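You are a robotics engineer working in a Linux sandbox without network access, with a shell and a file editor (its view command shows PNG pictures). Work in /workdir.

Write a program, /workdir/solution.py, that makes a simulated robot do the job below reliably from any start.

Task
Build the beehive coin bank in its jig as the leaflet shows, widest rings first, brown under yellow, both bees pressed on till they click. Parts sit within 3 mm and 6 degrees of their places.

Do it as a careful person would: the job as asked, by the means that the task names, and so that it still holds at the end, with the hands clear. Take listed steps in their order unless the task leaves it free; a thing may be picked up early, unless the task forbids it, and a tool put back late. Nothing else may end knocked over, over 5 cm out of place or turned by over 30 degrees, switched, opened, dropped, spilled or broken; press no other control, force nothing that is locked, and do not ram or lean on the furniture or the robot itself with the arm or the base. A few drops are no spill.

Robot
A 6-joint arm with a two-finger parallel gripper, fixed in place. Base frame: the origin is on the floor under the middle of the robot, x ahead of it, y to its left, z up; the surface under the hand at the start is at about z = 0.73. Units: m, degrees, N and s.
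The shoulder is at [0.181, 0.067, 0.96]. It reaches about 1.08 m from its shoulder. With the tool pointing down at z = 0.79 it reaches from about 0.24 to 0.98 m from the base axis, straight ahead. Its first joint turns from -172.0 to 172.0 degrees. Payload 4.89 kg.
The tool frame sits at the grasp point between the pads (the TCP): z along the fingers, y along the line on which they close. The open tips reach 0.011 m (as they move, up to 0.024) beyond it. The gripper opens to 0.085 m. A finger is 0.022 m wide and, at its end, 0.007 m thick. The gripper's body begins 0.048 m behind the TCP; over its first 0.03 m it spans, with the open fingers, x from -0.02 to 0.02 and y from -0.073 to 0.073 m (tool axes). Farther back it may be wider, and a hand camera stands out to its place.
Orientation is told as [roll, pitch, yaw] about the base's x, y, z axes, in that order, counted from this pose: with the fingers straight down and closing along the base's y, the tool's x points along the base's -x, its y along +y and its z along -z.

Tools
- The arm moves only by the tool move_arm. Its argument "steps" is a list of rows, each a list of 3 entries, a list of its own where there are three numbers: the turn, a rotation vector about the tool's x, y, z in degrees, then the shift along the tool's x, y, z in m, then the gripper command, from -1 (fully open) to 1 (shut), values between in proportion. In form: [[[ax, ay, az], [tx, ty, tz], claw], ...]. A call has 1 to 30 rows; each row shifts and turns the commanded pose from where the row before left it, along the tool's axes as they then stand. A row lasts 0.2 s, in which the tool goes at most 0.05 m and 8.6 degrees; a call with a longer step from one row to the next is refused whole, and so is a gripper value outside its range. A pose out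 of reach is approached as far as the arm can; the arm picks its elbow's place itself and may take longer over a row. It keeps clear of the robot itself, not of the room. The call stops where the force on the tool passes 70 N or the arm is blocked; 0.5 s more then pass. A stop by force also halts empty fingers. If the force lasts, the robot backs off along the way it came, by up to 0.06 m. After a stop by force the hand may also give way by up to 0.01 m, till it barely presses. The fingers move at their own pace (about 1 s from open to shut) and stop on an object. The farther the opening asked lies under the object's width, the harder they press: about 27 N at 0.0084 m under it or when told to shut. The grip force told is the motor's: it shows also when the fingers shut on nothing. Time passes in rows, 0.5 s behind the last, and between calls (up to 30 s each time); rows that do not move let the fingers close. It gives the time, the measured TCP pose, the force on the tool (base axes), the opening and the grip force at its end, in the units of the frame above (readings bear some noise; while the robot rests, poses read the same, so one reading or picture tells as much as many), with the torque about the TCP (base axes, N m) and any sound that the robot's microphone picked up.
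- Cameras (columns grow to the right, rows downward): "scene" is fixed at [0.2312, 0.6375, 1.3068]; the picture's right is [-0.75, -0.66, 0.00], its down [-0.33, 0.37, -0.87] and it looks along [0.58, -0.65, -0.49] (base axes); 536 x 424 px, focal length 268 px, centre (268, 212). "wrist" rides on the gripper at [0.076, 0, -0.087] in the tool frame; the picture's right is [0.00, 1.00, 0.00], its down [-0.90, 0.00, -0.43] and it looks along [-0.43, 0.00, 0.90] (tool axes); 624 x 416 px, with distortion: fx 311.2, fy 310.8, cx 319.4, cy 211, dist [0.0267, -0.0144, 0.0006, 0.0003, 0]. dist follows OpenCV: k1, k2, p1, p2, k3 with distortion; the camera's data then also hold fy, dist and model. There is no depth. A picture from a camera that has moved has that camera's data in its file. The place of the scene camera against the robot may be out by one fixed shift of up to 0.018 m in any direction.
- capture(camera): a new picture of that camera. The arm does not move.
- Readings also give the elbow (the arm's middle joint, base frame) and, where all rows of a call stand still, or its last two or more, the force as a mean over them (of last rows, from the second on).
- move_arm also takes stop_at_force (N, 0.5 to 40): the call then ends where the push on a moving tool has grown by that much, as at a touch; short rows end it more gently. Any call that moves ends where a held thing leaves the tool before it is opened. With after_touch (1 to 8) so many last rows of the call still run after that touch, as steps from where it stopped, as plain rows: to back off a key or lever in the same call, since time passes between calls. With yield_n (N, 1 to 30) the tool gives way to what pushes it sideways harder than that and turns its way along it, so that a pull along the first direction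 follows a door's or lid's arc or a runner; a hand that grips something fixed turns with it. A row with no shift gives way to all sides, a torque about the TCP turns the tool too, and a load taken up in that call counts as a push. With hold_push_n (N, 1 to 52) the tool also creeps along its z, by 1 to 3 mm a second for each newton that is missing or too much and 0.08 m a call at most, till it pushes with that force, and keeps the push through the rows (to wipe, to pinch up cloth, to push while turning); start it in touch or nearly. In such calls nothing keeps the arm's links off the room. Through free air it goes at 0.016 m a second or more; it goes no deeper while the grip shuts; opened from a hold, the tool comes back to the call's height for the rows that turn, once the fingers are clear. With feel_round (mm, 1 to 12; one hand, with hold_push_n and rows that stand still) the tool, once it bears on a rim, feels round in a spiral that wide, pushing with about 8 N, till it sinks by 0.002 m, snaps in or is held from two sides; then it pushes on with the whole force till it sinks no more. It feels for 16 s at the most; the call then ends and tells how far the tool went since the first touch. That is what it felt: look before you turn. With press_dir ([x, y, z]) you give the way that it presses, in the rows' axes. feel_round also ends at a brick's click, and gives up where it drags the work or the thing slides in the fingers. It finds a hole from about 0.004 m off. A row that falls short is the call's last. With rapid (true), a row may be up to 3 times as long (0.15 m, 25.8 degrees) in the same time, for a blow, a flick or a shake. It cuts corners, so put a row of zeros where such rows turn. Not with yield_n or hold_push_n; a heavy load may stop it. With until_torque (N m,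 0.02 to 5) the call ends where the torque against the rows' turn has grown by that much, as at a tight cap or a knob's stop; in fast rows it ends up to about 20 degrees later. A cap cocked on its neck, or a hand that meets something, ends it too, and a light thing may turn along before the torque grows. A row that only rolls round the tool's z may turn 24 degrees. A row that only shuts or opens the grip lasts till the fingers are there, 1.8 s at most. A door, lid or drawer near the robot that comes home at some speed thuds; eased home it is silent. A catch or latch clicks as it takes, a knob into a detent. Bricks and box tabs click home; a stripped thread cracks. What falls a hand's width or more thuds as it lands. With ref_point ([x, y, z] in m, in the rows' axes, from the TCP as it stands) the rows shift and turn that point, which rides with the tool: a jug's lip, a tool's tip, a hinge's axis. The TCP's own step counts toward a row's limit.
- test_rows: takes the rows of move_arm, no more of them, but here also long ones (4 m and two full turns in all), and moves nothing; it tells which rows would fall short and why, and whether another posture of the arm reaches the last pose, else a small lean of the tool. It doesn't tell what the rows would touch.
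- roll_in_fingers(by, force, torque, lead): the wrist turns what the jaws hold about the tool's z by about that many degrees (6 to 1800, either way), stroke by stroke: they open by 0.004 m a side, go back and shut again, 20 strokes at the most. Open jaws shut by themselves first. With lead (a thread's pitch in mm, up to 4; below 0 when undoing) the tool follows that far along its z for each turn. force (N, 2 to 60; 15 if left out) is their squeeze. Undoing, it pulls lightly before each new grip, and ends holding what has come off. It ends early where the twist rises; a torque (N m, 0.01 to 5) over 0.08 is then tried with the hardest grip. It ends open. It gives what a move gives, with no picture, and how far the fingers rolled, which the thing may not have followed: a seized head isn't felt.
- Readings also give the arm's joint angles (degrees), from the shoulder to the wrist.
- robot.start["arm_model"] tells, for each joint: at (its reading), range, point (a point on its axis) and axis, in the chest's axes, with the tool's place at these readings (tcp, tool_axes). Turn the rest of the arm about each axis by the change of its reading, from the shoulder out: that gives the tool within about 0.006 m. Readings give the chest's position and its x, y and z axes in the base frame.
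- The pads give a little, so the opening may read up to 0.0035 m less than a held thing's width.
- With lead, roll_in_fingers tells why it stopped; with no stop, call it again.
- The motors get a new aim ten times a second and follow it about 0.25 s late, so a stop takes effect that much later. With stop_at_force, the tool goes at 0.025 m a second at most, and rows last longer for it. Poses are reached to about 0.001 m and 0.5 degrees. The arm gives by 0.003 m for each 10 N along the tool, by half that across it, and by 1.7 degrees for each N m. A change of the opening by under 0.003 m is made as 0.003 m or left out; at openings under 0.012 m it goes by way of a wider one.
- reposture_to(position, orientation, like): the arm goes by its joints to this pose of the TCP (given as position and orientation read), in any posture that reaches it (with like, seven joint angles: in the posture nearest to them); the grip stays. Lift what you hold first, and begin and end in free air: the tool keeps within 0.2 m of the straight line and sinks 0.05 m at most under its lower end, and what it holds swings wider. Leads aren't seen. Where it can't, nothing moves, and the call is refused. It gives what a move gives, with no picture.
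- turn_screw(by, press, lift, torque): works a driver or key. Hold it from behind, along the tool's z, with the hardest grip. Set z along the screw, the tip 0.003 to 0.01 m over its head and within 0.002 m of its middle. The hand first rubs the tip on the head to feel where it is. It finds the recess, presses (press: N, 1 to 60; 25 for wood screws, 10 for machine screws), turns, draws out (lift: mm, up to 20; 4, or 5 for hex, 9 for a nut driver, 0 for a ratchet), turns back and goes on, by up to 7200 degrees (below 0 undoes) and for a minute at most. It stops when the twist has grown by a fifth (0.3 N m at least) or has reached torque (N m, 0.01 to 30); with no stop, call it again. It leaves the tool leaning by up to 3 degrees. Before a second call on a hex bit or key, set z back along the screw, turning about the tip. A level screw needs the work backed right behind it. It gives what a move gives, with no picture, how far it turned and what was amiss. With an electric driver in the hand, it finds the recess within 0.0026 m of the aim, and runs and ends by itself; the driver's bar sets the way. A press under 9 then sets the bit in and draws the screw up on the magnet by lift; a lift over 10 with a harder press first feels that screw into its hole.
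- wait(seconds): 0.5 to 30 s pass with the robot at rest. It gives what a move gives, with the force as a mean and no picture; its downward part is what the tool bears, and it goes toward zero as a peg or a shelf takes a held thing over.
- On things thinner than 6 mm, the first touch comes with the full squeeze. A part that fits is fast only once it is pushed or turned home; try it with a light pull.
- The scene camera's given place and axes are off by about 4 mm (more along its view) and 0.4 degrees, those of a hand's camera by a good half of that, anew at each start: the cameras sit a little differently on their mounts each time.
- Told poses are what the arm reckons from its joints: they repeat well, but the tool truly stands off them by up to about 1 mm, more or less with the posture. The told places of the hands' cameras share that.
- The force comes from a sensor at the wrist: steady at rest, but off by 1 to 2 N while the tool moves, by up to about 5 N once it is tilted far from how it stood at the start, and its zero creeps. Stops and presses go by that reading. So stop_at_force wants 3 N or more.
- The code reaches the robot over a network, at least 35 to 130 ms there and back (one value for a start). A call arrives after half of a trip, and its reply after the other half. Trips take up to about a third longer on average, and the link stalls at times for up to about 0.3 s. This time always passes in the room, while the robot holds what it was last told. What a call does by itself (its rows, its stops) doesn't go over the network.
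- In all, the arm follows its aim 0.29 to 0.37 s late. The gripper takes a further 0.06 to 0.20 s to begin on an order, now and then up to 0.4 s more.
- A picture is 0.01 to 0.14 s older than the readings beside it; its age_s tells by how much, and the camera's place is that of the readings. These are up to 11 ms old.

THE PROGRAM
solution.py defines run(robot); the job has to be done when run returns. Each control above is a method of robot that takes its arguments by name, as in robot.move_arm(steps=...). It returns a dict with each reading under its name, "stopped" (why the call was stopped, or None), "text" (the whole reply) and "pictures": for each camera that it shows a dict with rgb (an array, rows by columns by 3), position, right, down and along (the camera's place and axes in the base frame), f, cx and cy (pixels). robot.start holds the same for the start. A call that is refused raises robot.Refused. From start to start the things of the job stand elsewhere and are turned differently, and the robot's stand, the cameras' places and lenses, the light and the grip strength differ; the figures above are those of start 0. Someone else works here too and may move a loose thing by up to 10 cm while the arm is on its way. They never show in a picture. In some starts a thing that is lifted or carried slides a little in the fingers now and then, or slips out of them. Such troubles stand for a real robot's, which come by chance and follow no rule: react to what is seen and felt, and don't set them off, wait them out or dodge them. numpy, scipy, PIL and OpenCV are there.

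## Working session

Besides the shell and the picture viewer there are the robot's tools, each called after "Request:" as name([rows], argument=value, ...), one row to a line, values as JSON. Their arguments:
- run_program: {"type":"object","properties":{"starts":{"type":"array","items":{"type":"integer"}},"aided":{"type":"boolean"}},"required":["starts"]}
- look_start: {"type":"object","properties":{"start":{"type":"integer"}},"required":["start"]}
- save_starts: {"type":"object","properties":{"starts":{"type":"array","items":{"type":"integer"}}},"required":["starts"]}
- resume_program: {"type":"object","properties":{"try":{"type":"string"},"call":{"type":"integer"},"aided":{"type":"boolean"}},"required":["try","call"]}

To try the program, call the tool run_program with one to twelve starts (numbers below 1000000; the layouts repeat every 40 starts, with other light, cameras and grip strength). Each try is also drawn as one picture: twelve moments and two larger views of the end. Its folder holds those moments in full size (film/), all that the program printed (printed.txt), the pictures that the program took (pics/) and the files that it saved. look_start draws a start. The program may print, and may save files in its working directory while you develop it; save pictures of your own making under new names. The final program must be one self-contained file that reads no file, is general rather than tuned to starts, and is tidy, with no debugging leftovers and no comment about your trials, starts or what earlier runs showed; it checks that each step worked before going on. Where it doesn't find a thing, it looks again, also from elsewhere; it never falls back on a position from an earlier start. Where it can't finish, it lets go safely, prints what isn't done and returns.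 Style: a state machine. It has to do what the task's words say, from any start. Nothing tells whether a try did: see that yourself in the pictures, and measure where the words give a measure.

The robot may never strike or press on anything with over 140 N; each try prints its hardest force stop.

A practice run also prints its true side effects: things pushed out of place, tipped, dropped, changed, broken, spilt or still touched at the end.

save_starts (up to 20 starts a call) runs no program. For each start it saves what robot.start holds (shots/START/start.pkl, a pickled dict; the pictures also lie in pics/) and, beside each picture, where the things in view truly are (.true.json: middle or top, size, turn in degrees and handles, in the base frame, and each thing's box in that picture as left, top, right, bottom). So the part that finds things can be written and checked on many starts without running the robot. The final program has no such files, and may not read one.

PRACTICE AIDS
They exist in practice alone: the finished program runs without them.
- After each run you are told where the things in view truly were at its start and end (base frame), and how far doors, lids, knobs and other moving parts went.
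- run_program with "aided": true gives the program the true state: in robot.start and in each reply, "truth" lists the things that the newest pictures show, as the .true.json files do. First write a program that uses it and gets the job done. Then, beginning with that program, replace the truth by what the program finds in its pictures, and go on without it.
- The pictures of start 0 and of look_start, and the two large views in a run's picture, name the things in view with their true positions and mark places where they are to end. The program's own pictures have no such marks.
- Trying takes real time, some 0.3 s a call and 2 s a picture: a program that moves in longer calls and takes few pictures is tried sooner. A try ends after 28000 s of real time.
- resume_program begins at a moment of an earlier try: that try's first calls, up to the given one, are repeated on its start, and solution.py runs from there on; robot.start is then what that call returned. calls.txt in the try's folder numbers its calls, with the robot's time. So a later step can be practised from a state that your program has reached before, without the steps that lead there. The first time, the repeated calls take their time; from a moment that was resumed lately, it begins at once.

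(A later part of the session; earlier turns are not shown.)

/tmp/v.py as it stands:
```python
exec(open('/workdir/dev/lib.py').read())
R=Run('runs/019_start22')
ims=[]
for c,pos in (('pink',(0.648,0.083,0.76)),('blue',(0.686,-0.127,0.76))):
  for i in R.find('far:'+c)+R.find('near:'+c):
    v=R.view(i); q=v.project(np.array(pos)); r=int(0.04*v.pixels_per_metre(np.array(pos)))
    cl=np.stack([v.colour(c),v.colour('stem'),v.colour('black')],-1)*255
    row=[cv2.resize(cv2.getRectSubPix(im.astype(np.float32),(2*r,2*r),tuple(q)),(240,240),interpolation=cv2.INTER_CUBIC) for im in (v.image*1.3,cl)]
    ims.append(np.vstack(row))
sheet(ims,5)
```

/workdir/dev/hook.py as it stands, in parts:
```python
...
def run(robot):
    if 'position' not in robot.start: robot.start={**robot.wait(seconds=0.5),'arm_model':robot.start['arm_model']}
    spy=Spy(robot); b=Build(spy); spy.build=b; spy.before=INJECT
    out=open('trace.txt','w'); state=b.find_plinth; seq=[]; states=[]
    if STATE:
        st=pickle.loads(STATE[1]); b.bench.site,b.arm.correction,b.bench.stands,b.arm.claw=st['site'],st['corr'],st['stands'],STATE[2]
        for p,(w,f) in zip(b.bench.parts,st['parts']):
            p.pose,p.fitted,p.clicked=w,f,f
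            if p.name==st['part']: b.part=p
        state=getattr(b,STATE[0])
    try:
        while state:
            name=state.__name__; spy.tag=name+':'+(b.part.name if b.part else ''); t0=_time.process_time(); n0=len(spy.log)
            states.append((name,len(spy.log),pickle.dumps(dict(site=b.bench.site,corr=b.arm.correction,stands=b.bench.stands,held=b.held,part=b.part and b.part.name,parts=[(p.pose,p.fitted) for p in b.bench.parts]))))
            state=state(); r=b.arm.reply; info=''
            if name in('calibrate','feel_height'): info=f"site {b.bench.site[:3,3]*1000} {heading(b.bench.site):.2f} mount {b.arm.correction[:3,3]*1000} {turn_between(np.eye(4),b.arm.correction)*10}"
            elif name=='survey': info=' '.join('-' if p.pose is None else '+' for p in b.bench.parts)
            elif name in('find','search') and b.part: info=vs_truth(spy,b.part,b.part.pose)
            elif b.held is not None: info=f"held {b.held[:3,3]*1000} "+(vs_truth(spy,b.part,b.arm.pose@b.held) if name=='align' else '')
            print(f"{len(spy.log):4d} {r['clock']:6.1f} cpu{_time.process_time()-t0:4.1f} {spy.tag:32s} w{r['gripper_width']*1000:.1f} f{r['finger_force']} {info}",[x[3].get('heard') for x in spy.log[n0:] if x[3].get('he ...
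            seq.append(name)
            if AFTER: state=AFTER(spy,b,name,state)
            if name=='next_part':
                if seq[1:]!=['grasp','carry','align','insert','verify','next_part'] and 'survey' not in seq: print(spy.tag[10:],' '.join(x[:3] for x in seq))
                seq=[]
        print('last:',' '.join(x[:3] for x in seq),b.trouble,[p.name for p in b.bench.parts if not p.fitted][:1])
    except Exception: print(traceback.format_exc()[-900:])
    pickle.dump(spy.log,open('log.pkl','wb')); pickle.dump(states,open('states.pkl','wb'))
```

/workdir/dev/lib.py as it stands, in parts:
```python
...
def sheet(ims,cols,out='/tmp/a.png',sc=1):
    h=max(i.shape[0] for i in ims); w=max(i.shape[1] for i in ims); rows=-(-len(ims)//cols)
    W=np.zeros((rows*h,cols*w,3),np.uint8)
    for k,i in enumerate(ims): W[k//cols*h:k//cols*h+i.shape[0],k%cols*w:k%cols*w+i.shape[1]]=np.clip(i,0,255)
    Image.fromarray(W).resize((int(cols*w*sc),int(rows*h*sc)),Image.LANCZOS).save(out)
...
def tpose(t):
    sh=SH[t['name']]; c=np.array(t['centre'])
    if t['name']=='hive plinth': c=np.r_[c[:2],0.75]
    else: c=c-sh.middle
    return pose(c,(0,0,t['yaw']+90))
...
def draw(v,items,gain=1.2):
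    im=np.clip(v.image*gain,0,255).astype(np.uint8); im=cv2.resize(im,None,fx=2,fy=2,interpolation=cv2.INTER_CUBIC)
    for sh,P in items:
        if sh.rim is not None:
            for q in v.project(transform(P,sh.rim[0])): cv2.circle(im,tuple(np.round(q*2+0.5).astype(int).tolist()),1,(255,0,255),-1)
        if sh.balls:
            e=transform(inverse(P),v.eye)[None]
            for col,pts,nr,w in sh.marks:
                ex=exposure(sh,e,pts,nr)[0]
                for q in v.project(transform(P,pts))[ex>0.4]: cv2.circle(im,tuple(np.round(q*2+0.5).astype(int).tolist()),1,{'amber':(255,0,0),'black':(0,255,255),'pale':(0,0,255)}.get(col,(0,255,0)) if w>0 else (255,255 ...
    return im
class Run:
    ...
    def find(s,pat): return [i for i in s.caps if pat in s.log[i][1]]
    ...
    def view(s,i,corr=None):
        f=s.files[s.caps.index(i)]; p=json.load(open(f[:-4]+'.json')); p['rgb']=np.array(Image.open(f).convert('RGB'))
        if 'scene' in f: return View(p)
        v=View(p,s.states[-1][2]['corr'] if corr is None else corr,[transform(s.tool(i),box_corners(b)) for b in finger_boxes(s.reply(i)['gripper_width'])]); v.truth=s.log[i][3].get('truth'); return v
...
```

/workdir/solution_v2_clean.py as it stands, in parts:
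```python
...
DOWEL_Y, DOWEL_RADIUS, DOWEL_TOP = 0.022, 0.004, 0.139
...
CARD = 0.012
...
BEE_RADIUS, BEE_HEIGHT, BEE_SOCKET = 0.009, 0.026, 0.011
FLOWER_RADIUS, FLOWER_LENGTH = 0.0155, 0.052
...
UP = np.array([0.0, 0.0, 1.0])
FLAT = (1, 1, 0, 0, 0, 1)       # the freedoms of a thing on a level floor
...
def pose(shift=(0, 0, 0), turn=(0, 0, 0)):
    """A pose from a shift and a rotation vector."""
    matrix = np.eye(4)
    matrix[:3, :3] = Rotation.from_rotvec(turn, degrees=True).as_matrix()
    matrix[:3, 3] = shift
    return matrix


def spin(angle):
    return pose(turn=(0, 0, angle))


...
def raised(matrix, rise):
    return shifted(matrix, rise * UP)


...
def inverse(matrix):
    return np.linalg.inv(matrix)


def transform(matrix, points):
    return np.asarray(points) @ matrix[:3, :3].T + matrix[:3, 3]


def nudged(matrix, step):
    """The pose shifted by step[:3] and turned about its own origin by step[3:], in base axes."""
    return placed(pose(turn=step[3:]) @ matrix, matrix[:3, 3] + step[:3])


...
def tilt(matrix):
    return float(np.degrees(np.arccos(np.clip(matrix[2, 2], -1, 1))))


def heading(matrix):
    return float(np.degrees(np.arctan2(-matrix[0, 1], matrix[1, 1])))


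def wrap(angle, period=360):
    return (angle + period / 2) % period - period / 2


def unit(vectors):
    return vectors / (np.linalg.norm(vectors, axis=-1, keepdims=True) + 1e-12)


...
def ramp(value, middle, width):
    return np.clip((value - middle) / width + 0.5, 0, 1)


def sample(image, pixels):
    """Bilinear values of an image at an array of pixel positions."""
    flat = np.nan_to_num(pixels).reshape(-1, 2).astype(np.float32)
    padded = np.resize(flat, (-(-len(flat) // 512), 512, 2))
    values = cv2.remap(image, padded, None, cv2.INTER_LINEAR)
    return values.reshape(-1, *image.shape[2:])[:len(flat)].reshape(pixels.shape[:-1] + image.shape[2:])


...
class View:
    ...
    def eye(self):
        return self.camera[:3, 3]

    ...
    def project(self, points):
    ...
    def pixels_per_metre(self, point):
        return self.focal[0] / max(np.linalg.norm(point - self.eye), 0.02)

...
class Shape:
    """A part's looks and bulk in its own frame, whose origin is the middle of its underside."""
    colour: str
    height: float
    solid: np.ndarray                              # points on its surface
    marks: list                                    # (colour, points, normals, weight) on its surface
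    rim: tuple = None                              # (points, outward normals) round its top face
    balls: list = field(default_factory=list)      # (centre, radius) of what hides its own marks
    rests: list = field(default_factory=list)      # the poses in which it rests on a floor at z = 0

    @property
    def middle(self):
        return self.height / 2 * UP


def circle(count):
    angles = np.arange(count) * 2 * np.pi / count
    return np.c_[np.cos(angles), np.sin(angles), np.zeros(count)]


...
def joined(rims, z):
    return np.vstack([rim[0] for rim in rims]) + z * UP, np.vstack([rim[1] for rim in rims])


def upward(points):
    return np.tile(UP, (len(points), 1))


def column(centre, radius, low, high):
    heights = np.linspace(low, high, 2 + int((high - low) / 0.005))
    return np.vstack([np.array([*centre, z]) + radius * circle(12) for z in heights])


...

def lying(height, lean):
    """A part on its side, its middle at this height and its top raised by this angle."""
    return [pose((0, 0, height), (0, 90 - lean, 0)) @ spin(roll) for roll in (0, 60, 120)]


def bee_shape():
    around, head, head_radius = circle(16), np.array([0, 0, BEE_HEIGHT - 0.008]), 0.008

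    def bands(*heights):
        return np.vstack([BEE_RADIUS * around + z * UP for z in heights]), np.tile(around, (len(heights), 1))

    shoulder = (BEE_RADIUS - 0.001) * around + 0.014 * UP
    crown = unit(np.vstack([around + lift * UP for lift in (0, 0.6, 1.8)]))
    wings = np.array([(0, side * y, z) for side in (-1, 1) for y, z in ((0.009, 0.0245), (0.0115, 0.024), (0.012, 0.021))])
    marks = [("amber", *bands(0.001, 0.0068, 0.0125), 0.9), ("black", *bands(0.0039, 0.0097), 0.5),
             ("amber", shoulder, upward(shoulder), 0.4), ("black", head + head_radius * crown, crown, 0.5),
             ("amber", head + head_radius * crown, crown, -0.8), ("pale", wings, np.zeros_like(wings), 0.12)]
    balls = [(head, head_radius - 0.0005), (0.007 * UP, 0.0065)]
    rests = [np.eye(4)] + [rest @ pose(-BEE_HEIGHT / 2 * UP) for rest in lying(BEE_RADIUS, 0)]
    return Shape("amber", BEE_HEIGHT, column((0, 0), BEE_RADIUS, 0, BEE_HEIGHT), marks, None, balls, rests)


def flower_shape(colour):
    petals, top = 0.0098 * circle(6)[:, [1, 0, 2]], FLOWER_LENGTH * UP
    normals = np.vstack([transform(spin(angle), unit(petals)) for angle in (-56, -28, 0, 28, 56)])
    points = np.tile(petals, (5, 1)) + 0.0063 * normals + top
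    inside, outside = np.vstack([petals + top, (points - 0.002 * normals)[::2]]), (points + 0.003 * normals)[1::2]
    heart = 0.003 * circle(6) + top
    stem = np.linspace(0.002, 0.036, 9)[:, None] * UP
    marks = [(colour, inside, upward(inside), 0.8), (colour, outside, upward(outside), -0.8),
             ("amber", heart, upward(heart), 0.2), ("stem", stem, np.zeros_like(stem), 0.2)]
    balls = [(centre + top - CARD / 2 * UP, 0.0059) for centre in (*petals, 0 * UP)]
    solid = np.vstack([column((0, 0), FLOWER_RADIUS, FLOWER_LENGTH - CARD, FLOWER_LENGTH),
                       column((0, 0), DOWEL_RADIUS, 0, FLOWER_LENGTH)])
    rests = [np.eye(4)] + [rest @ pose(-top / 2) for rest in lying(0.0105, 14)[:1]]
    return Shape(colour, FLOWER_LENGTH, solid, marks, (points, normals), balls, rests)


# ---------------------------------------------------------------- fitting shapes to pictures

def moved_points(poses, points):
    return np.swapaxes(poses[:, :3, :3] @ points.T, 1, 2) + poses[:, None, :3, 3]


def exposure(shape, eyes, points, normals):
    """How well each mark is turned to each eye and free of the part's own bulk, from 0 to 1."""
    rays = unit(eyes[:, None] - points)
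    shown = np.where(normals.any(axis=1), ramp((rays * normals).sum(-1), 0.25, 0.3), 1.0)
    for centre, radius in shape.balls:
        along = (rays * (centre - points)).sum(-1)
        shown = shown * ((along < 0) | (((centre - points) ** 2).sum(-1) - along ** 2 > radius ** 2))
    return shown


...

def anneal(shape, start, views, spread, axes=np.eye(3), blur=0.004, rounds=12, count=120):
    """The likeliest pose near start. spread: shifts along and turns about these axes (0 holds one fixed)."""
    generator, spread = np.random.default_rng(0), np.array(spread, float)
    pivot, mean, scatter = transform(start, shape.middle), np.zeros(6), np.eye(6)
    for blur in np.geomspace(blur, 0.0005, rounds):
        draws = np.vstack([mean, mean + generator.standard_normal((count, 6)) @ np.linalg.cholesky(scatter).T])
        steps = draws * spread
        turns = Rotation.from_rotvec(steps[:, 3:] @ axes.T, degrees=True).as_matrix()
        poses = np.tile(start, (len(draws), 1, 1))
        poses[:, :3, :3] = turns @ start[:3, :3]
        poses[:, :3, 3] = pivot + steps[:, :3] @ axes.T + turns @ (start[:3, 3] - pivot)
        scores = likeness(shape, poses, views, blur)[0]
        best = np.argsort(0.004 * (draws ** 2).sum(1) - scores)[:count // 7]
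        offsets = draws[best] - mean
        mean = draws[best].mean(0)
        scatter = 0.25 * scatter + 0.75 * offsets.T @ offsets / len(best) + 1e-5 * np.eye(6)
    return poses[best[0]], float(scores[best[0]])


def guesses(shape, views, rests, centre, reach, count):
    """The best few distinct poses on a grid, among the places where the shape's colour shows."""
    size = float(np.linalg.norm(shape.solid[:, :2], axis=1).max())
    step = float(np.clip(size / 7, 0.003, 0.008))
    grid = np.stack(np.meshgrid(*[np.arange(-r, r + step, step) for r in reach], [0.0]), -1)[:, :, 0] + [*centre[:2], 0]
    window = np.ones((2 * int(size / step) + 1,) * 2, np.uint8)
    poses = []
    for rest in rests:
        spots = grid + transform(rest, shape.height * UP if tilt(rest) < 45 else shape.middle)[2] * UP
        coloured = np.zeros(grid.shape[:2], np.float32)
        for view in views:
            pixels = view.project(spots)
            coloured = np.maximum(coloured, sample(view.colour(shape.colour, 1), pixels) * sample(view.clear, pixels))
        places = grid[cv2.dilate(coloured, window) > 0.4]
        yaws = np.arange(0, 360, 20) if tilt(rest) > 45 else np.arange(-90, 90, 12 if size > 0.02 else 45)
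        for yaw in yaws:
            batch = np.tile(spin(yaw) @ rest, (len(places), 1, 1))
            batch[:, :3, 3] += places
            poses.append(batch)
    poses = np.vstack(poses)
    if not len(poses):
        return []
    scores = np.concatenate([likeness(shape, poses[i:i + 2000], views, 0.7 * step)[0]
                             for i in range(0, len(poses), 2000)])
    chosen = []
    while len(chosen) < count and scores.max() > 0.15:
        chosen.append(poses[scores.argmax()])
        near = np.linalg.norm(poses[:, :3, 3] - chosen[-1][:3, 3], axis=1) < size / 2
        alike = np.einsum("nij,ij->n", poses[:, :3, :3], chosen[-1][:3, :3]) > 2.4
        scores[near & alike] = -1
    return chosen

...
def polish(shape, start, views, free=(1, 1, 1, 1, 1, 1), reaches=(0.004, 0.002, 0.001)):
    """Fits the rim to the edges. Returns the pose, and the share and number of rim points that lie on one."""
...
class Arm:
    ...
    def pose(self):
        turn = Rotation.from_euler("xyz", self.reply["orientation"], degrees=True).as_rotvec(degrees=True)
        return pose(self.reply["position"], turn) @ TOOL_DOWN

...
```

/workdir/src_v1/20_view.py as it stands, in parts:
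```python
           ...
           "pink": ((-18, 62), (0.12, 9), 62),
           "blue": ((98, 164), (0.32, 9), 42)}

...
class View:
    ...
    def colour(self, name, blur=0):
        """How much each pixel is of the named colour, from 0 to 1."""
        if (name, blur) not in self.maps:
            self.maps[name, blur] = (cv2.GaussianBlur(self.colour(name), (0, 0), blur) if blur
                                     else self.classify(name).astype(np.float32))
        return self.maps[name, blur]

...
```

View /tmp/a.png

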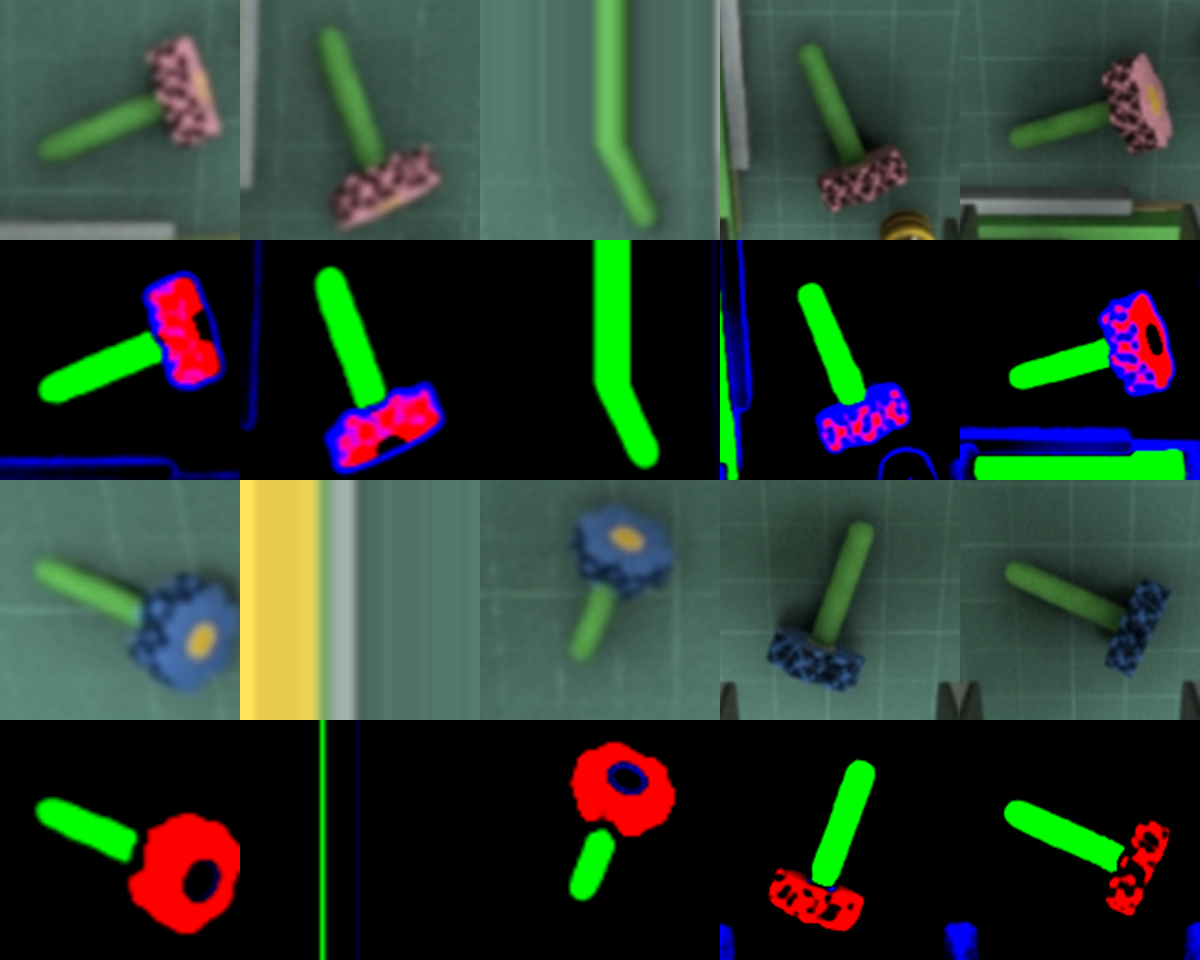

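```bash
cd /workdir && cp -r src src_v2 && python3 - <<'E'
import re
def sub(f,a,b,n=1):
    s=open(f).read(); assert s.count(a)>=1,(f,a); open(f,'w').write(s.replace(a,b) if n==0 else s.replace(a,b,n))
sub('src/20_view.py','''           "blue": ((98, 164), (0.32, 9), 42)}''','''           "dusky pink": ((-24, 66), (0.10, 9), 22),
           "blue": ((98, 164), (0.32, 9), 42),
           "dusky blue": ((98, 168), (0.26, 9), 14)}''')
E
sed -i "s/cl=np.stack(\[v.colour(c),v.colour('stem'),v.colour('black')\],-1)/cl=np.stack([v.colour(c),v.colour('stem'),v.colour('dusky '+c)],-1)/" /tmp/v.py
cat >> /tmp/v.py <<'E'
ims=[np.vstack([cv2.resize(i,(160,320))]) for k,i in enumerate(ims) if k in (0,3,4,5,8,9)]
top=np.hstack(ims)
more=[]
for d,pat in (('020_start25','align:pink'),('020_start28','align:blue'),('020_start30','find:pink'),('020_start32','inspect')):
    R=Run('runs/'+d); v=R.view(R.find(pat)[0])
    more.append(np.vstack([cv2.resize(x,(312,208)) for x in (v.image*1.2,np.stack([v.colour('dusky pink'),v.colour('stem'),v.colour('dusky blue')],-1)*255)]))
sheet([top,np.hstack(more)],1)
E
python3 /tmp/v.py
```

```text
(no output)
```

View /tmp/a.png

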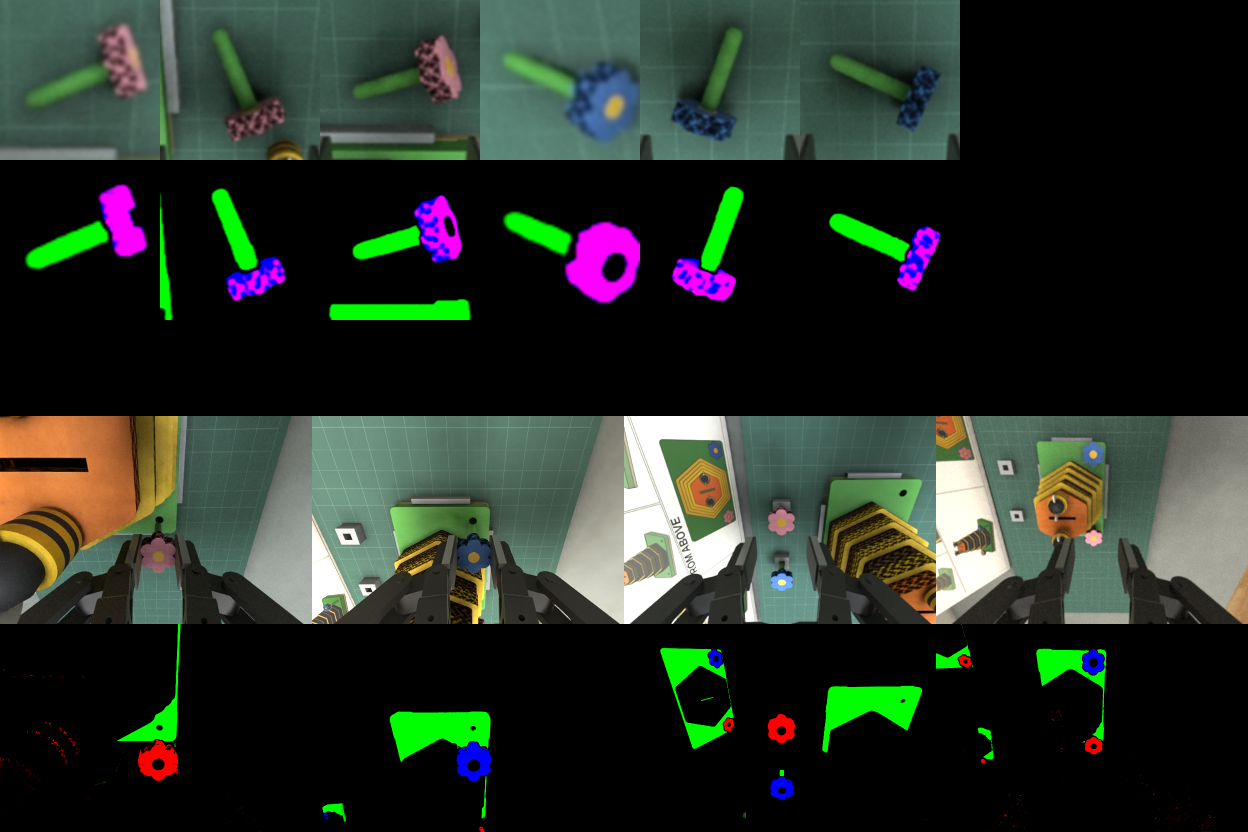

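```bash
cd /workdir && cat > dev/ed.py <<'E'
def sub(f,a,b):
    f='/workdir/src/'+[x for x in __import__('os').listdir('/workdir/src') if x.startswith(f)][0]
    s=open(f).read(); assert s.count(a)==1,(f,s.count(a),a); open(f,'w').write(s.replace(a,b))
def between(f,a,b,new):
    """replaces from the start of a up to (not including) b"""
    f='/workdir/src/'+[x for x in __import__('os').listdir('/workdir/src') if x.startswith(f)][0]
    s=open(f).read(); assert s.count(a)==1,(f,s.count(a),a); i=s.index(a); j=s.index(b,i+1) if b else len(s)
    open(f,'w').write(s[:i]+new+s[j:])
E
python3 - <<'E'
exec(open('/workdir/dev/ed.py').read())
sub('30','''    rests: list = field(default_factory=list)      # the poses in which it rests on a floor at z = 0
''','''    rests: list = field(default_factory=list)      # the poses in which it rests on a floor at z = 0
    halo: list = field(default_factory=list)       # marks just off its surface, which count at its outline
''')
between('30','def lying(','def bee_shape','''def tipped(middle, height, angle):
    """A part tipped from upright by this angle, with its middle at this height."""
    return pose(height * UP, (0, angle, 0)) @ pose(-middle * UP)


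''')
sub('30','''    rests = [np.eye(4)] + [rest @ pose(-BEE_HEIGHT / 2 * UP) for rest in lying(BEE_RADIUS, 0)]
''','''    rests = [np.eye(4)] + [tipped(BEE_HEIGHT / 2, BEE_RADIUS, 90) @ spin(roll) for roll in (0, 60, 120)]
''')
between('30','def flower_shape(',None,'''def flower_shape(colour):
    petals, top, under = 0.0098 * circle(6)[:, [1, 0, 2]], FLOWER_LENGTH * UP, (FLOWER_LENGTH - CARD) * UP
    outward = np.vstack([transform(spin(angle), unit(petals)) for angle in (0, -56, 56, -28, 28)])
    outline, dusky = np.tile(petals, (5, 1)) + 0.0063 * outward, f"dusky {colour}"
    face, heart = np.vstack([petals, (outline - 0.002 * outward)[:18]]), 0.003 * circle(6) + top
    sides = np.vstack([(outline - 0.001 * outward)[:18] + level for level in (top - 0.002 * UP, under + 0.002 * UP)])
    stem = np.linspace(0.002, 0.038, 9)[:, None] * UP
    marks = [(colour, face + top, upward(face), 0.8), ("amber", heart, upward(heart), 0.2),
             (colour, face + under, -upward(face), 0.8), ("amber", face + under, -upward(face), -0.8),
             (dusky, sides, np.tile(outward[:18], (2, 1)), 0.8), ("stem", stem, np.zeros_like(stem), 0.4)]
    bevels = [(outline[:18] + (top if lift > 0 else under), unit(outward[:18] + lift * UP))
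              for lift in (-9, -1, -0.2, 0.2, 1, 9)]
    around = np.tile(circle(8), (4, 1))
    stalk = [(DOWEL_RADIUS * around + np.repeat(stem[:8:2], 8, axis=0), around), (0.002 * around[:8], unit(around[:8] - 9 * UP))]
    halo = [(name, points + 0.002 * normals, normals, weight) for name, (points, normals), weight
            in ((dusky, joined(bevels, 0), -3.0), ("stem", joined(stalk, 0), -0.8))]
    balls = [(centre + (top + under) / 2, 0.0059) for centre in (*petals, 0 * UP)]
    solid = np.vstack([column((0, 0), FLOWER_RADIUS, FLOWER_LENGTH - CARD, FLOWER_LENGTH),
                       column((0, 0), DOWEL_RADIUS, 0, FLOWER_LENGTH)])
    rests = [np.eye(4), tipped(FLOWER_LENGTH / 2, 0.0100, 75), tipped(FLOWER_LENGTH / 2, FLOWER_LENGTH / 2, 180)]
    return Shape(colour, FLOWER_LENGTH, solid, marks, (outline + top, outward), balls, rests, halo)
''')
between('40','def exposure(','def anneal','''def exposure(shape, eyes, points, normals, in_halo):
    """How well each mark shows to each eye, from 0 to 1: turned to it, or in the halo, grazed by its ray."""
    rays = unit(eyes[:, None] - points)
    facing = (rays * normals).sum(-1)
    shown = ramp(-abs(facing), -0.3, 0.3) if in_halo else np.where(normals.any(axis=1), ramp(facing, 0.25, 0.3), 1.0)
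    for centre, radius in shape.balls:
        along = (rays * (centre - points)).sum(-1)
        misses = ((centre - points) ** 2).sum(-1) - along ** 2 > radius ** 2
        shown = shown * (misses if in_halo else misses | (along < 0))
    return shown


def likeness(shape, poses, views, blur):
    """For each pose, how far the pictures agree with the shape, from -1 to 1."""
    gain, seen = np.zeros(len(poses)), np.zeros(len(poses))
    for view in views:
        sigma = 2 ** round(np.log2(np.clip(blur * view.pixels_per_metre(poses[0, :3, 3]), 0.5, 8)))
        eyes = ((view.eye - poses[:, :3, 3])[:, None] @ poses[:, :3, :3])[:, 0]
        for index, (colour, points, normals, weight) in enumerate(shape.marks + shape.halo):
            pixels = view.project(moved_points(poses, points))
            shown = sample(view.clear, pixels) * exposure(shape, eyes, points, normals, index >= len(shape.marks))
            gain += weight * (shown * sample(view.colour(colour, sigma), pixels)).mean(1)
            seen += max(weight, 0) * shown.mean(1)
    return gain / (seen + 0.1)


''')
sub('40','scores = likeness(shape, poses, views, blur)[0]','scores = likeness(shape, poses, views, blur)')
between('40','def guesses(','    if not len(poses)','''def guesses(shape, views, rests, centre, reach, count):
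    """The best few distinct poses on a grid, among the places where the shape's colour shows."""
    size = float(np.linalg.norm(shape.solid[:, :2], axis=1).max())
    step = float(np.clip(size / 7, 0.003, 0.008))
    grid = np.stack(np.meshgrid(*[np.arange(-r, r + step, step) for r in reach], [0.0]), -1)[:, :, 0] + [*centre[:2], 0]
    colour, coloured_points = shape.marks[0][:2]
    poses = []
    for rest in rests:
        points, coloured = transform(rest, coloured_points), np.zeros(grid.shape[:2], np.float32)
        for view in views:
            pixels = view.project(grid + points[:, 2].mean() * UP)
            coloured = np.maximum(coloured, sample(view.colour(colour, 1), pixels) * sample(view.clear, pixels))
        window = 2 * int(np.linalg.norm(points[:, :2], axis=1).max() / step) + 1
        places = grid[cv2.dilate(coloured, np.ones((window, window), np.uint8)) > 0.4]
        yaws = np.arange(0, 360, 20) if 1 < tilt(rest) < 179 else np.arange(-90, 90, 12 if size > 0.02 else 45)
        for yaw in yaws:
            batch = np.tile(spin(yaw) @ rest, (len(places), 1, 1))
            batch[:, :3, 3] += places
            poses.append(batch)
    poses = np.vstack(poses)
''')
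sub('40','''    scores = np.concatenate([likeness(shape, poses[i:i + 2000], views, 0.7 * step)[0]
                             for i in range(0, len(poses), 2000)])''','''    scores = np.concatenate([likeness(shape, poses[i:i + 2000], views, 0.7 * step) for i in range(0, len(poses), 2000)])''')
E
sed -i 's/ex=exposure(sh,e,pts,nr)\[0\]/ex=exposure(sh,e,pts,nr,False)[0]/' dev/lib.py
cat > /tmp/t.py <<'E'
exec(open('/workdir/dev/lib.py').read())
R=Run('runs/019_start22'); ims=[]
for c,pos in (('pink',(0.648,0.083,0.76)),('blue',(0.686,-0.127,0.76))):
  sh=flower_shape(c); pos=np.array(pos)
  for i in R.find('far:'+c)+R.find('near:'+c):
    v=R.view(i); t=time.time(); out=[]
    for rest in sh.rests:
        G=guesses(sh,[v],[raised(rest,0.75)],pos,(0.08,0.08),2)
        F=[anneal(sh,g,[v],(0.002,0.002,0,0,0,20),blur=0.002) for g in G]
        out.append(max(F,key=lambda f:f[1]) if F else (np.eye(4),0))
    w,s=max(out,key=lambda f:f[1]); w2,s2=anneal(sh,w,[v],(0.003,0.003,0.003,12,12,12),blur=0.002)
    az=lambda w:np.degrees(np.arctan2(w[1,2],w[0,2]))
    print(c,i,np.array([o[1] for o in out]),(transform(w,sh.middle)-pos)*1000,f'az {az(w):.1f} | free {s2:.2f}',(transform(w2,sh.middle)-pos)*1000,f'{tilt(w2):.1f} az {az(w2):.1f} t{time.time()-t:.1f}')
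E
python3 /tmp/t.py
```

```text
pink 64 [0.29 0.58 0.38] [0.55 0.89 0.  ] az 118.0 | free 0.72 [0.28 0.16 1.9 ] 74.1 az 115.3 t1.7
pink 66 [0.27 0.7  0.36] [0.4  0.98 0.  ] az 114.3 | free 0.65 [ 1.08 -0.62  0.43] 65.6 az 113.8 t1.6
pink 68 [0 0 0] [-648.  -83. -734.] az 0.0 | free 0.00 [-648.    -82.99 -734.01] 0.1 az 65.3 t0.1
pink 71 [0.   0.65 0.  ] [ 0.47 -0.26  0.  ] az 118.1 | free 0.79 [ 0.64 -0.61  2.37] 70.8 az 115.2 t1.1
pink 73 [0.27 0.76 0.27] [0.28 0.21 0.  ] az 113.9 | free 0.79 [-0.02  0.06  0.62] 77.5 az 113.0 t1.5
blue 89 [0.51 0.8  0.53] [0.79 0.35 0.  ] az 68.1 | free 0.86 [1.05 0.47 0.35] 75.5 az 69.9 t1.8
blue 91 [0 0 0] [-686.  127. -734.] az 0.0 | free 0.00 [-686.    127.01 -734.01] 0.1 az 65.3 t0.2
blue 93 [0.53 0.82 0.46] [0.39 0.39 0.  ] az 67.1 | free 0.83 [0.83 0.65 0.19] 74.9 az 69.2 t1.7
blue 96 [0.29 0.63 0.24] [ 1.1   0.24 -0.  ] az 72.8 | free 0.68 [ 1.04 -0.78  2.01] 76.6 az 71.5 t1.6
blue 98 [0.   0.79 0.  ] [0.83 0.31 0.  ] az 69.3 | free 0.83 [-0.48  0.11  2.89] 76.2 az 69.3 t1.2
```

```bash
cd /workdir && python3 - <<'E'
exec(open('/workdir/dev/ed.py').read())
between('30','    around = np.tile(circle(8)','    balls = [(centre + (top','''    around, axis = np.tile(circle(8), (4, 1)), np.repeat(stem[1::2], 8, axis=0)
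    (bevel, slope), tip = joined(bevels, 0), unit(around[:8] - 9 * UP)
    halo = [(dusky, bevel + 0.0015 * slope, slope, -3.0), ("stem", 0.0015 * tip, tip, -0.2),
            ("stem", axis + 0.0030 * around, around, 1.0), ("stem", axis + 0.0053 * around, around, -1.0)]
''')
sub('30','''("stem", stem, np.zeros_like(stem), 0.4)]''','''("stem", stem, np.zeros_like(stem), 0.2)]''')
sub('30','''    stem = np.linspace(0.002, 0.038, 9)[:, None] * UP''','''    stem = np.linspace(0.001, 0.038, 9)[:, None] * UP''')
E
python3 /tmp/t.py; cat > /tmp/t2.py <<'E'
exec(open('/workdir/dev/lib.py').read())
from multiprocessing import Pool
def job(d):
    R=Run(d); out=[]
    for c in ('pink','blue'):
        sh=flower_shape(c)
        for tag in ('calibrate','find:'+c,'grasp:'+c,'align:'+c,'insert:'+c,'verify:'+c,'inspect'):
            ids=R.find(tag)
            if not ids: continue
            if tag=='calibrate': V=[R.view(i) for i in ids[:3]]; T=[t for v in V for t in v.truth if t['name'].startswith(c)]
            else: V=[R.view(ids[0])]; T=[t for t in V[0].truth if t['name'].startswith(c)]
            if not T: continue
            P=tpose(T[0]); w,s=anneal(sh,nudged(P,[0.001,-0.001,0,0,0,8]),V,(0.002,0.002,0,0,0,20),blur=0.002)
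            w2=polish(sh,w,V,FLAT,(0.002,0.001))[0]
            w3,s3=anneal(sh,w,V,(0.003,0.003,0.003,12,12,12),blur=0.002)
            out.append((tag.split(':')[0],s,np.linalg.norm((w-P)[:2,3])*1000,abs(wrap(heading(w)-heading(P),60)),np.linalg.norm((w2-P)[:2,3])*1000,abs(wrap(heading(w2)-heading(P),60)),s3-s,tilt(w3)))
    return out
D=[d for d in sorted(glob.glob('runs/017_*')+glob.glob('runs/020_*')) if d[-2:] not in('26','34')]
O=sum(Pool(8).map(job,D),[])
for tag in ('calibrate','find','grasp','align','insert','verify','inspect'):
    a=np.array([o[1:] for o in O if o[0]==tag]); print(f'{tag:10s}',len(a),'min',a.min(0)[:1],'med',np.median(a,0),'max',a.max(0))
E
nproc; OMP_NUM_THREADS=1 python3 /tmp/t2.py
```

```text
pink 64 [0.27 0.5  0.26] [ 0.01 -0.03  0.  ] az 116.7 | free 0.62 [ 0.46 -0.64 -0.27] 60.9 az 116.9 t1.8
pink 66 [0.27 0.39 0.27] [-18.49  38.59   0.  ] az -62.8 | free 0.39 [-17.94  39.04  -0.89] 75.0 az -64.7 t1.8
pink 68 [0 0 0] [-648.  -83. -734.] az 0.0 | free 0.00 [-648.    -82.99 -734.01] 0.1 az 65.3 t0.2
pink 71 [0.22 0.56 0.  ] [ 0.9  -0.22  0.  ] az 111.7 | free 0.73 [ 0.27 -2.42  5.3 ] 71.7 az 116.6 t1.5
pink 73 [0.   0.7  0.27] [0.22 0.34 0.  ] az 114.4 | free 0.74 [-0.51 -0.05  1.73] 76.5 az 113.5 t1.7
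blue 89 [0.46 0.77 0.51] [1.15 0.63 0.  ] az 70.3 | free 0.82 [0.98 1.23 0.94] 74.6 az 70.0 t2.0
blue 91 [0 0 0] [-686.  127. -734.] az 0.0 | free 0.00 [-686.    127.01 -734.01] 0.1 az 65.3 t0.2
blue 93 [0.51 0.79 0.46] [0.9  0.78 0.  ] az 69.4 | free 0.81 [1.18 1.46 1.02] 74.2 az 70.2 t2.0
blue 96 [0.3  0.61 0.23] [ 0.67 -0.43 -0.  ] az 71.2 | free 0.71 [ 0.72 -4.13  6.94] 71.3 az 68.7 t1.9
blue 98 [0.   0.62 0.  ] [ 0.14  0.43 -0.  ] az 67.7 | free 0.77 [-1.8  -0.15  5.45] 76.1 az 69.5 t1.3
2
calibrate  24 min [0.67] med [0.73 1.03 1.46 0.95 0.13 0.05 7.16] max [ 0.76  2.45  3.79  2.65  0.67  0.08 13.18]
find       24 min [0.79] med [0.81 0.95 0.69 0.73 0.2  0.06 4.85] max [0.82 2.81 4.16 3.52 0.94 0.09 6.42]
grasp      24 min [0.78] med [0.79 0.85 1.78 0.73 0.55 0.04 3.57] max [0.82 3.11 3.05 4.02 1.7  0.04 7.05]
align      24 min [0.64] med [0.67 1.29 1.67 1.31 1.44 0.05 5.65] max [ 0.72  2.91  3.89  3.27  4.58  0.08 16.59]
insert     24 min [0.56] med [0.62 1.14 0.7  1.53 1.33 0.06 6.61] max [ 0.72  3.63  3.61  3.8   5.65  0.13 15.96]
verify     24 min [0.86] med [0.88 0.72 1.07 0.66 0.31 0.   1.59] max [0.89 2.4  2.95 2.5  0.65 0.02 9.65]
inspect    24 min [0.68] med [0.81 0.67 0.97 0.75 0.28 0.01 2.9 ] max [0.9  1.77 4.26 2.28 1.01 0.06 9.61]
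```

```bash
cd /workdir && python3 - <<'E'
exec(open('/workdir/dev/ed.py').read())
sub('30','bevel + 0.0015 * slope','bevel + 0.002 * slope')
sub('30','0.0015 * tip, tip, -0.2','0.002 * tip, tip, -0.2')
sub('30','("stem", axis + 0.0030 * around, around, 1.0), ("stem", axis + 0.0053 * around, around, -1.0)','("stem", axis + 0.0032 * around, around, 0.6), ("stem", axis + 0.0062 * around, around, -0.8)')
E
python3 /tmp/t.py; grep -h "flower" runs/020_*/trace.txt runs/017_*/trace.txt | grep -E "find:|align:" | awk '{print $0}' | sed 's/.*\(find\|align\)/\1/' | awk '{$3="";$4=""; print}' | sed 's/held \[[^]]*\]//' | grep -v "err \[ *-\?[01]\.[0-9]* *-\?[01]\.[0-9]* " ; grep -h "feel_height" runs/020_*/trace.txt runs/017_*/trace.txt | cut -c60-170
```

```text
pink 64 [0.29 0.56 0.27] [0.39 0.91 0.  ] az 118.2 | free 0.64 [ 0.8  -1.18  0.25] 61.0 az 115.7 t1.8
pink 66 [0.27 0.42 0.28] [-18.39  38.78   0.  ] az -63.2 | free 0.42 [-18.32  39.05  -0.99] 75.3 az -63.7 t1.8
pink 68 [0 0 0] [-648.  -83. -734.] az 0.0 | free 0.00 [-648.    -82.99 -734.01] 0.1 az 65.3 t0.2
pink 71 [0.21 0.6  0.  ] [ 0.3  -0.27  0.  ] az 117.5 | free 0.75 [ 0.34 -1.68  3.37] 72.2 az 117.4 t1.5
pink 73 [0.27 0.75 0.29] [0.3  0.23 0.  ] az 114.1 | free 0.78 [-0.07  0.01  0.69] 77.9 az 112.7 t1.8
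blue 89 [0.48 0.79 0.56] [ 1.34  0.29 -0.  ] az 69.8 | free 0.85 [ 1.2   0.43 -0.02] 75.1 az 70.1 t2.0
blue 91 [0 0 0] [-686.  127. -734.] az 0.0 | free 0.00 [-686.    127.01 -734.01] 0.1 az 65.3 t0.2
blue 93 [0.52 0.82 0.52] [0.84 0.62 0.  ] az 69.3 | free 0.83 [ 0.89  0.73 -0.24] 73.7 az 69.3 t2.1
blue 96 [0.3  0.6  0.25] [ 1.08  0.17 -0.  ] az 72.9 | free 0.66 [ 1.3  -1.41  3.56] 76.4 az 71.2 t1.9
blue 98 [0.   0.73 0.  ] [ 0.52  0.25 -0.  ] az 68.8 | free 0.81 [-0.94  0.09  3.36] 76.1 az 69.1 t1.4
find:pink flower   err [-0.9 -2.9 -0.9] yaw 0.5 tilt 0.0/0
align:pink flower    err [ 0. -2.6 -1.2] yaw 0.6 tilt 0.1/1
find:blue flower   err [-0.7 -2.8 -0.9] yaw 0.6 tilt 0.0/0
align:blue flower    err [-1. -2.3 -1.9] yaw 0.6 tilt 0.0/0
27.3 site [789.6  48.9 749.2] -0.63 mount [2.  1.9 2.1] [-2.6 -2.7  5.3] 
15.1 site [789.1  51.3 749.3] 0.36 mount [-0.9  0.7 -3.6] [ 0.4  0.6 -4.3] 
26.9 site [790.6  50.8 749.8] 0.03 mount [ 0.8 -0.5 -4. ] [0.5 1.2 0.4] 
29.7 site [839.6   1.3 750.3] 0.45 mount [-0.7  0.6 -1.3] [-3.1  2.2 -2.5] 
32.9 site [839.8  49.8 749.5] -0.07 mount [ 3.2 -1.4 -3.4] [-0.9  5.3  0.7] 
21.0 site [739.7 -49.6 749.6] 0.23 mount [ 1.   1.3 -3. ] [ 0.4  3.4 -0.7] 
24.8 site [790.6  50.  749.3] -0.03 mount [-2.2 -0.1  1.2] [-2.1  0.2  1.4] 
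26.8 site [789.7  50.1 749.7] 0.21 mount [-1.2  0.3 -0.4] [ 2.6  2.7 -2.7] 
24.2 site [790.1  51.1 750. ] -0.07 mount [ 1.   1.  -7.8] [-1.7 -0.5 -0.6] 
15.8 site [839.8  50.9 750.1] -0.32 mount [ 0.4  0.4 -2.5] [-0.5  2.   5. ] 
19.7 site [740.   50.7 749.5] 0.15 mount [ 1.9 -2.1  5.9] [-1.6 -1.4 -1.4] 
24.9 site [739.7  50.7 750. ] -0.03 mount [ 2.1  1.7 -5.5] [-1.3 -1.3 -0.1] 
35.2 site [740.6  51.  749.6] 0.22 mount [-0.3  1.3  1.6] [ 1.3  4.3 -1.8] 
17.9 site [789.2  -1.3 749.1] 0.51 mount [-0.9 -0.5 -3.6] [-3.1  3.2 -9.1] 
```

```bash
cd /workdir && python3 - <<'E'
exec(open('/workdir/dev/ed.py').read())
sub('40','np.arange(0, 360, 20) if','np.arange(0, 360, 12) if')
E
cat >> dev/lib.py <<'E'
def crop(v,items,pos,half=0.04,size=300,gain=1.3):
    q=v.project(np.array(pos)); r=max(int(half*v.pixels_per_metre(np.array(pos))),8); k=size/(2*r)
    im=cv2.resize(cv2.getRectSubPix(np.clip(v.image*gain,0,255).astype(np.float32),(2*r,2*r),tuple(map(float,q))),(size,size),interpolation=cv2.INTER_CUBIC)
    im=np.clip(im,0,255).astype(np.uint8)
    for sh,P in items:
        e=transform(inverse(P),v.eye)[None]
        groups=[(transform(P,sh.rim[0]),(255,0,255))] if not sh.balls else [(transform(P,pts)[exposure(sh,e,pts,nr,j>=len(sh.marks))[0]>0.4],({'amber':(255,0,0),'black':(0,255,255),'pale':(0,0,255)}.get(col,(255,255,0)) if w>0 else (255,255,255))) for j,(col,pts,nr,w) in enumerate(sh.marks+sh.halo)]
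        for pts,c in groups:
            for p in v.project(pts): cv2.circle(im,tuple(np.round((p-q)*k+size/2-0.5).astype(int).tolist()),1,c,-1)
    return im
E
sed -i "s/    print(c,i,/    ims.append(crop(v,[(sh,w)],pos,0.035)) if s>0 else 0; print(c,i,/" /tmp/t.py; echo "sheet(ims,4)" >> /tmp/t.py; python3 /tmp/t.py | cut -c1-60
```

```text
pink 64 [0.29 0.43 0.27] [-14.    40.02   0.  ] az -78.6 | f
pink 66 [0.27 0.42 0.28] [-18.39  38.78   0.  ] az -63.2 | f
pink 68 [0 0 0] [-648.  -83. -734.] az 0.0 | free 0.00 [-648
pink 71 [0.21 0.6  0.  ] [ 0.3  -0.27  0.  ] az 117.5 | free
pink 73 [0.27 0.75 0.29] [0.3  0.23 0.  ] az 114.1 | free 0.
blue 89 [0.48 0.79 0.56] [1.27 0.3  0.  ] az 69.7 | free 0.8
blue 91 [0 0 0] [-686.  127. -734.] az 0.0 | free 0.00 [-686
blue 93 [0.52 0.82 0.52] [0.86 0.61 0.  ] az 69.4 | free 0.8
blue 96 [0.3  0.6  0.25] [1.09 0.22 0.  ] az 72.8 | free 0.6
blue 98 [0.   0.73 0.  ] [0.55 0.23 0.  ] az 68.5 | free 0.8
```

View /tmp/a.png

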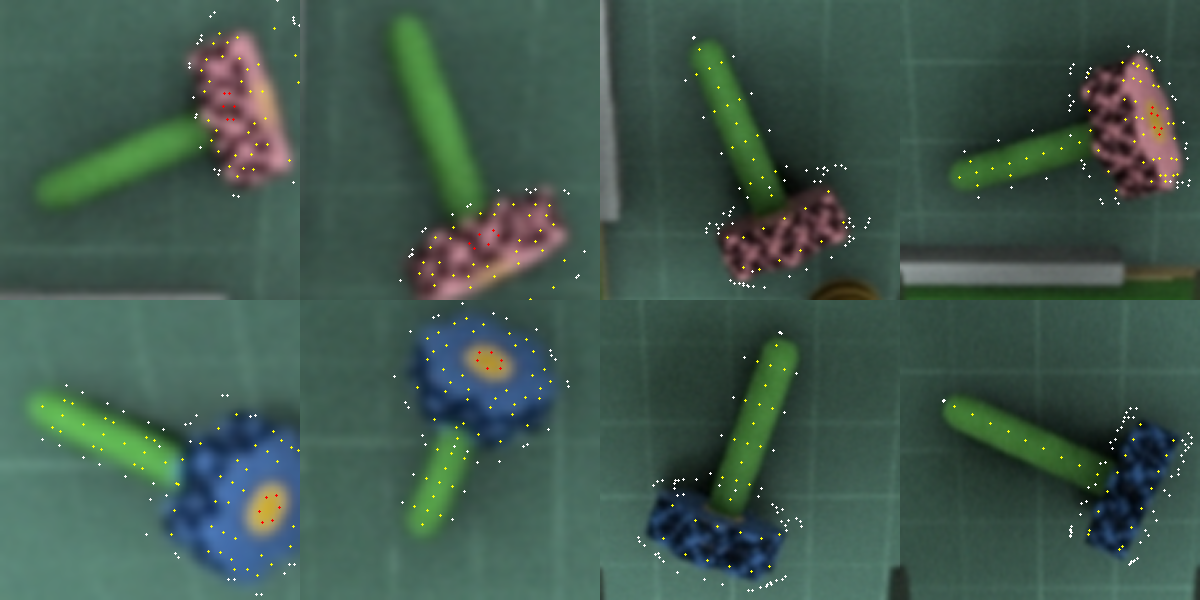

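```bash
cd /workdir && python3 - <<'E'
exec(open('/workdir/dev/ed.py').read())
sub('40','ramp(-abs(facing), -0.3, 0.3)','ramp(-abs(facing), -0.25, 0.5)')
between('30','    marks = [(colour, face + top','    balls = [(centre + (top','''    marks = [(dusky, face + top, upward(face), 0.6), ("amber", heart, upward(heart), 0.25),
             (dusky, face + under, -upward(face), 0.6), ("amber", face + under, -upward(face), -0.8),
             (dusky, sides, np.tile(outward[:18], (2, 1)), 0.8), ("stem", stem, np.zeros_like(stem), 0.4)]
    edge, slope = joined([(outline[:18] + (top if lift > 0 else under), unit(outward[:18] + lift * UP))
                          for lift in (-9, -1.5, -0.55, -0.1, 0.1, 0.55, 1.5, 9)], 0)
    around, axis = np.tile(circle(12), (3, 1)), np.repeat(stem[1::3], 12, axis=0)
    tip = unit(around[:12] - 2 * UP)
    halo = [(dusky, edge + 0.002 * slope, slope, -3.0), ("stem", 0.0025 * tip, tip, -0.3),
            ("stem", axis + 0.0032 * around, around, 0.8), ("stem", axis + 0.0062 * around, around, -1.2)]
''')
E
python3 /tmp/t.py; OMP_NUM_THREADS=1 python3 /tmp/t2.py
```

```text
pink 64 [0.26 0.63 0.41] [0.28 0.71 0.  ] az 115.3 | free 0.79 [0.37 0.01 0.72] 90.5 az 112.5 t2.7
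pink 66 [0.26 0.76 0.38] [0.42 0.89 0.  ] az 114.4 | free 0.82 [0.89 0.38 2.04] 80.9 az 114.8 t2.9
pink 68 [0 0 0] [-648.  -83. -734.] az 0.0 | free 0.00 [-648.    -82.99 -734.01] 0.1 az 65.3 t0.2
pink 71 [0.29 0.74 0.23] [0.24 0.18 0.  ] az 116.5 | free 0.82 [ 0.6  -0.5   1.99] 71.5 az 114.9 t2.8
pink 73 [0.3  0.79 0.31] [0.18 0.13 0.  ] az 113.4 | free 0.82 [0.24 0.17 0.11] 78.7 az 112.4 t2.8
blue 89 [0.42 0.79 0.44] [1.04 0.4  0.  ] az 70.0 | free 0.84 [1.07 0.57 0.4 ] 75.1 az 69.8 t3.2
blue 91 [0 0 0] [-686.  127. -734.] az 0.0 | free 0.00 [-686.    127.01 -734.01] 0.1 az 65.3 t0.2
blue 93 [0.48 0.79 0.49] [0.86 0.48 0.  ] az 69.3 | free 0.81 [0.95 1.06 1.49] 75.0 az 69.1 t3.3
blue 96 [0.34 0.74 0.26] [0.89 0.17 0.  ] az 70.5 | free 0.84 [ 1.11 -1.33  2.96] 70.8 az 69.3 t3.2
blue 98 [0.22 0.82 0.24] [0.72 0.37 0.  ] az 69.1 | free 0.85 [-0.18  0.13  2.06] 76.4 az 69.5 t2.9
calibrate  24 min [0.65] med [0.71 1.03 2.51 0.94 0.12 0.07 7.68] max [ 0.74  2.38  5.05  2.65  0.65  0.09 14.84]
find       24 min [0.76] med [0.77 0.94 0.85 0.73 0.22 0.07 6.31] max [ 0.79  3.04  3.9   3.52  1.06  0.1  10.66]
grasp      24 min [0.74] med [0.76 1.11 3.49 0.76 0.41 0.06 4.04] max [0.78 2.91 7.58 4.06 1.17 0.07 5.4 ]
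align      24 min [0.6] med [ 0.64  1.43  1.4   1.38  1.45  0.12 14.62] max [ 0.68  2.5   7.55  3.25  4.49  0.19 22.04]
insert     24 min [0.57] med [ 0.63  1.62  2.24  1.11  1.11  0.13 13.65] max [ 0.68  3.79  8.62  3.8   4.86  0.18 21.18]
verify     24 min [0.81] med [0.84 1.03 1.2  0.67 0.28 0.03 4.53] max [ 0.86  2.36  2.76  2.5   0.64  0.07 13.99]
inspect    24 min [0.68] med [0.81 0.81 1.57 0.75 0.25 0.02 7.68] max [ 0.89  2.54  5.32  2.27  1.02  0.07 16.99]
```

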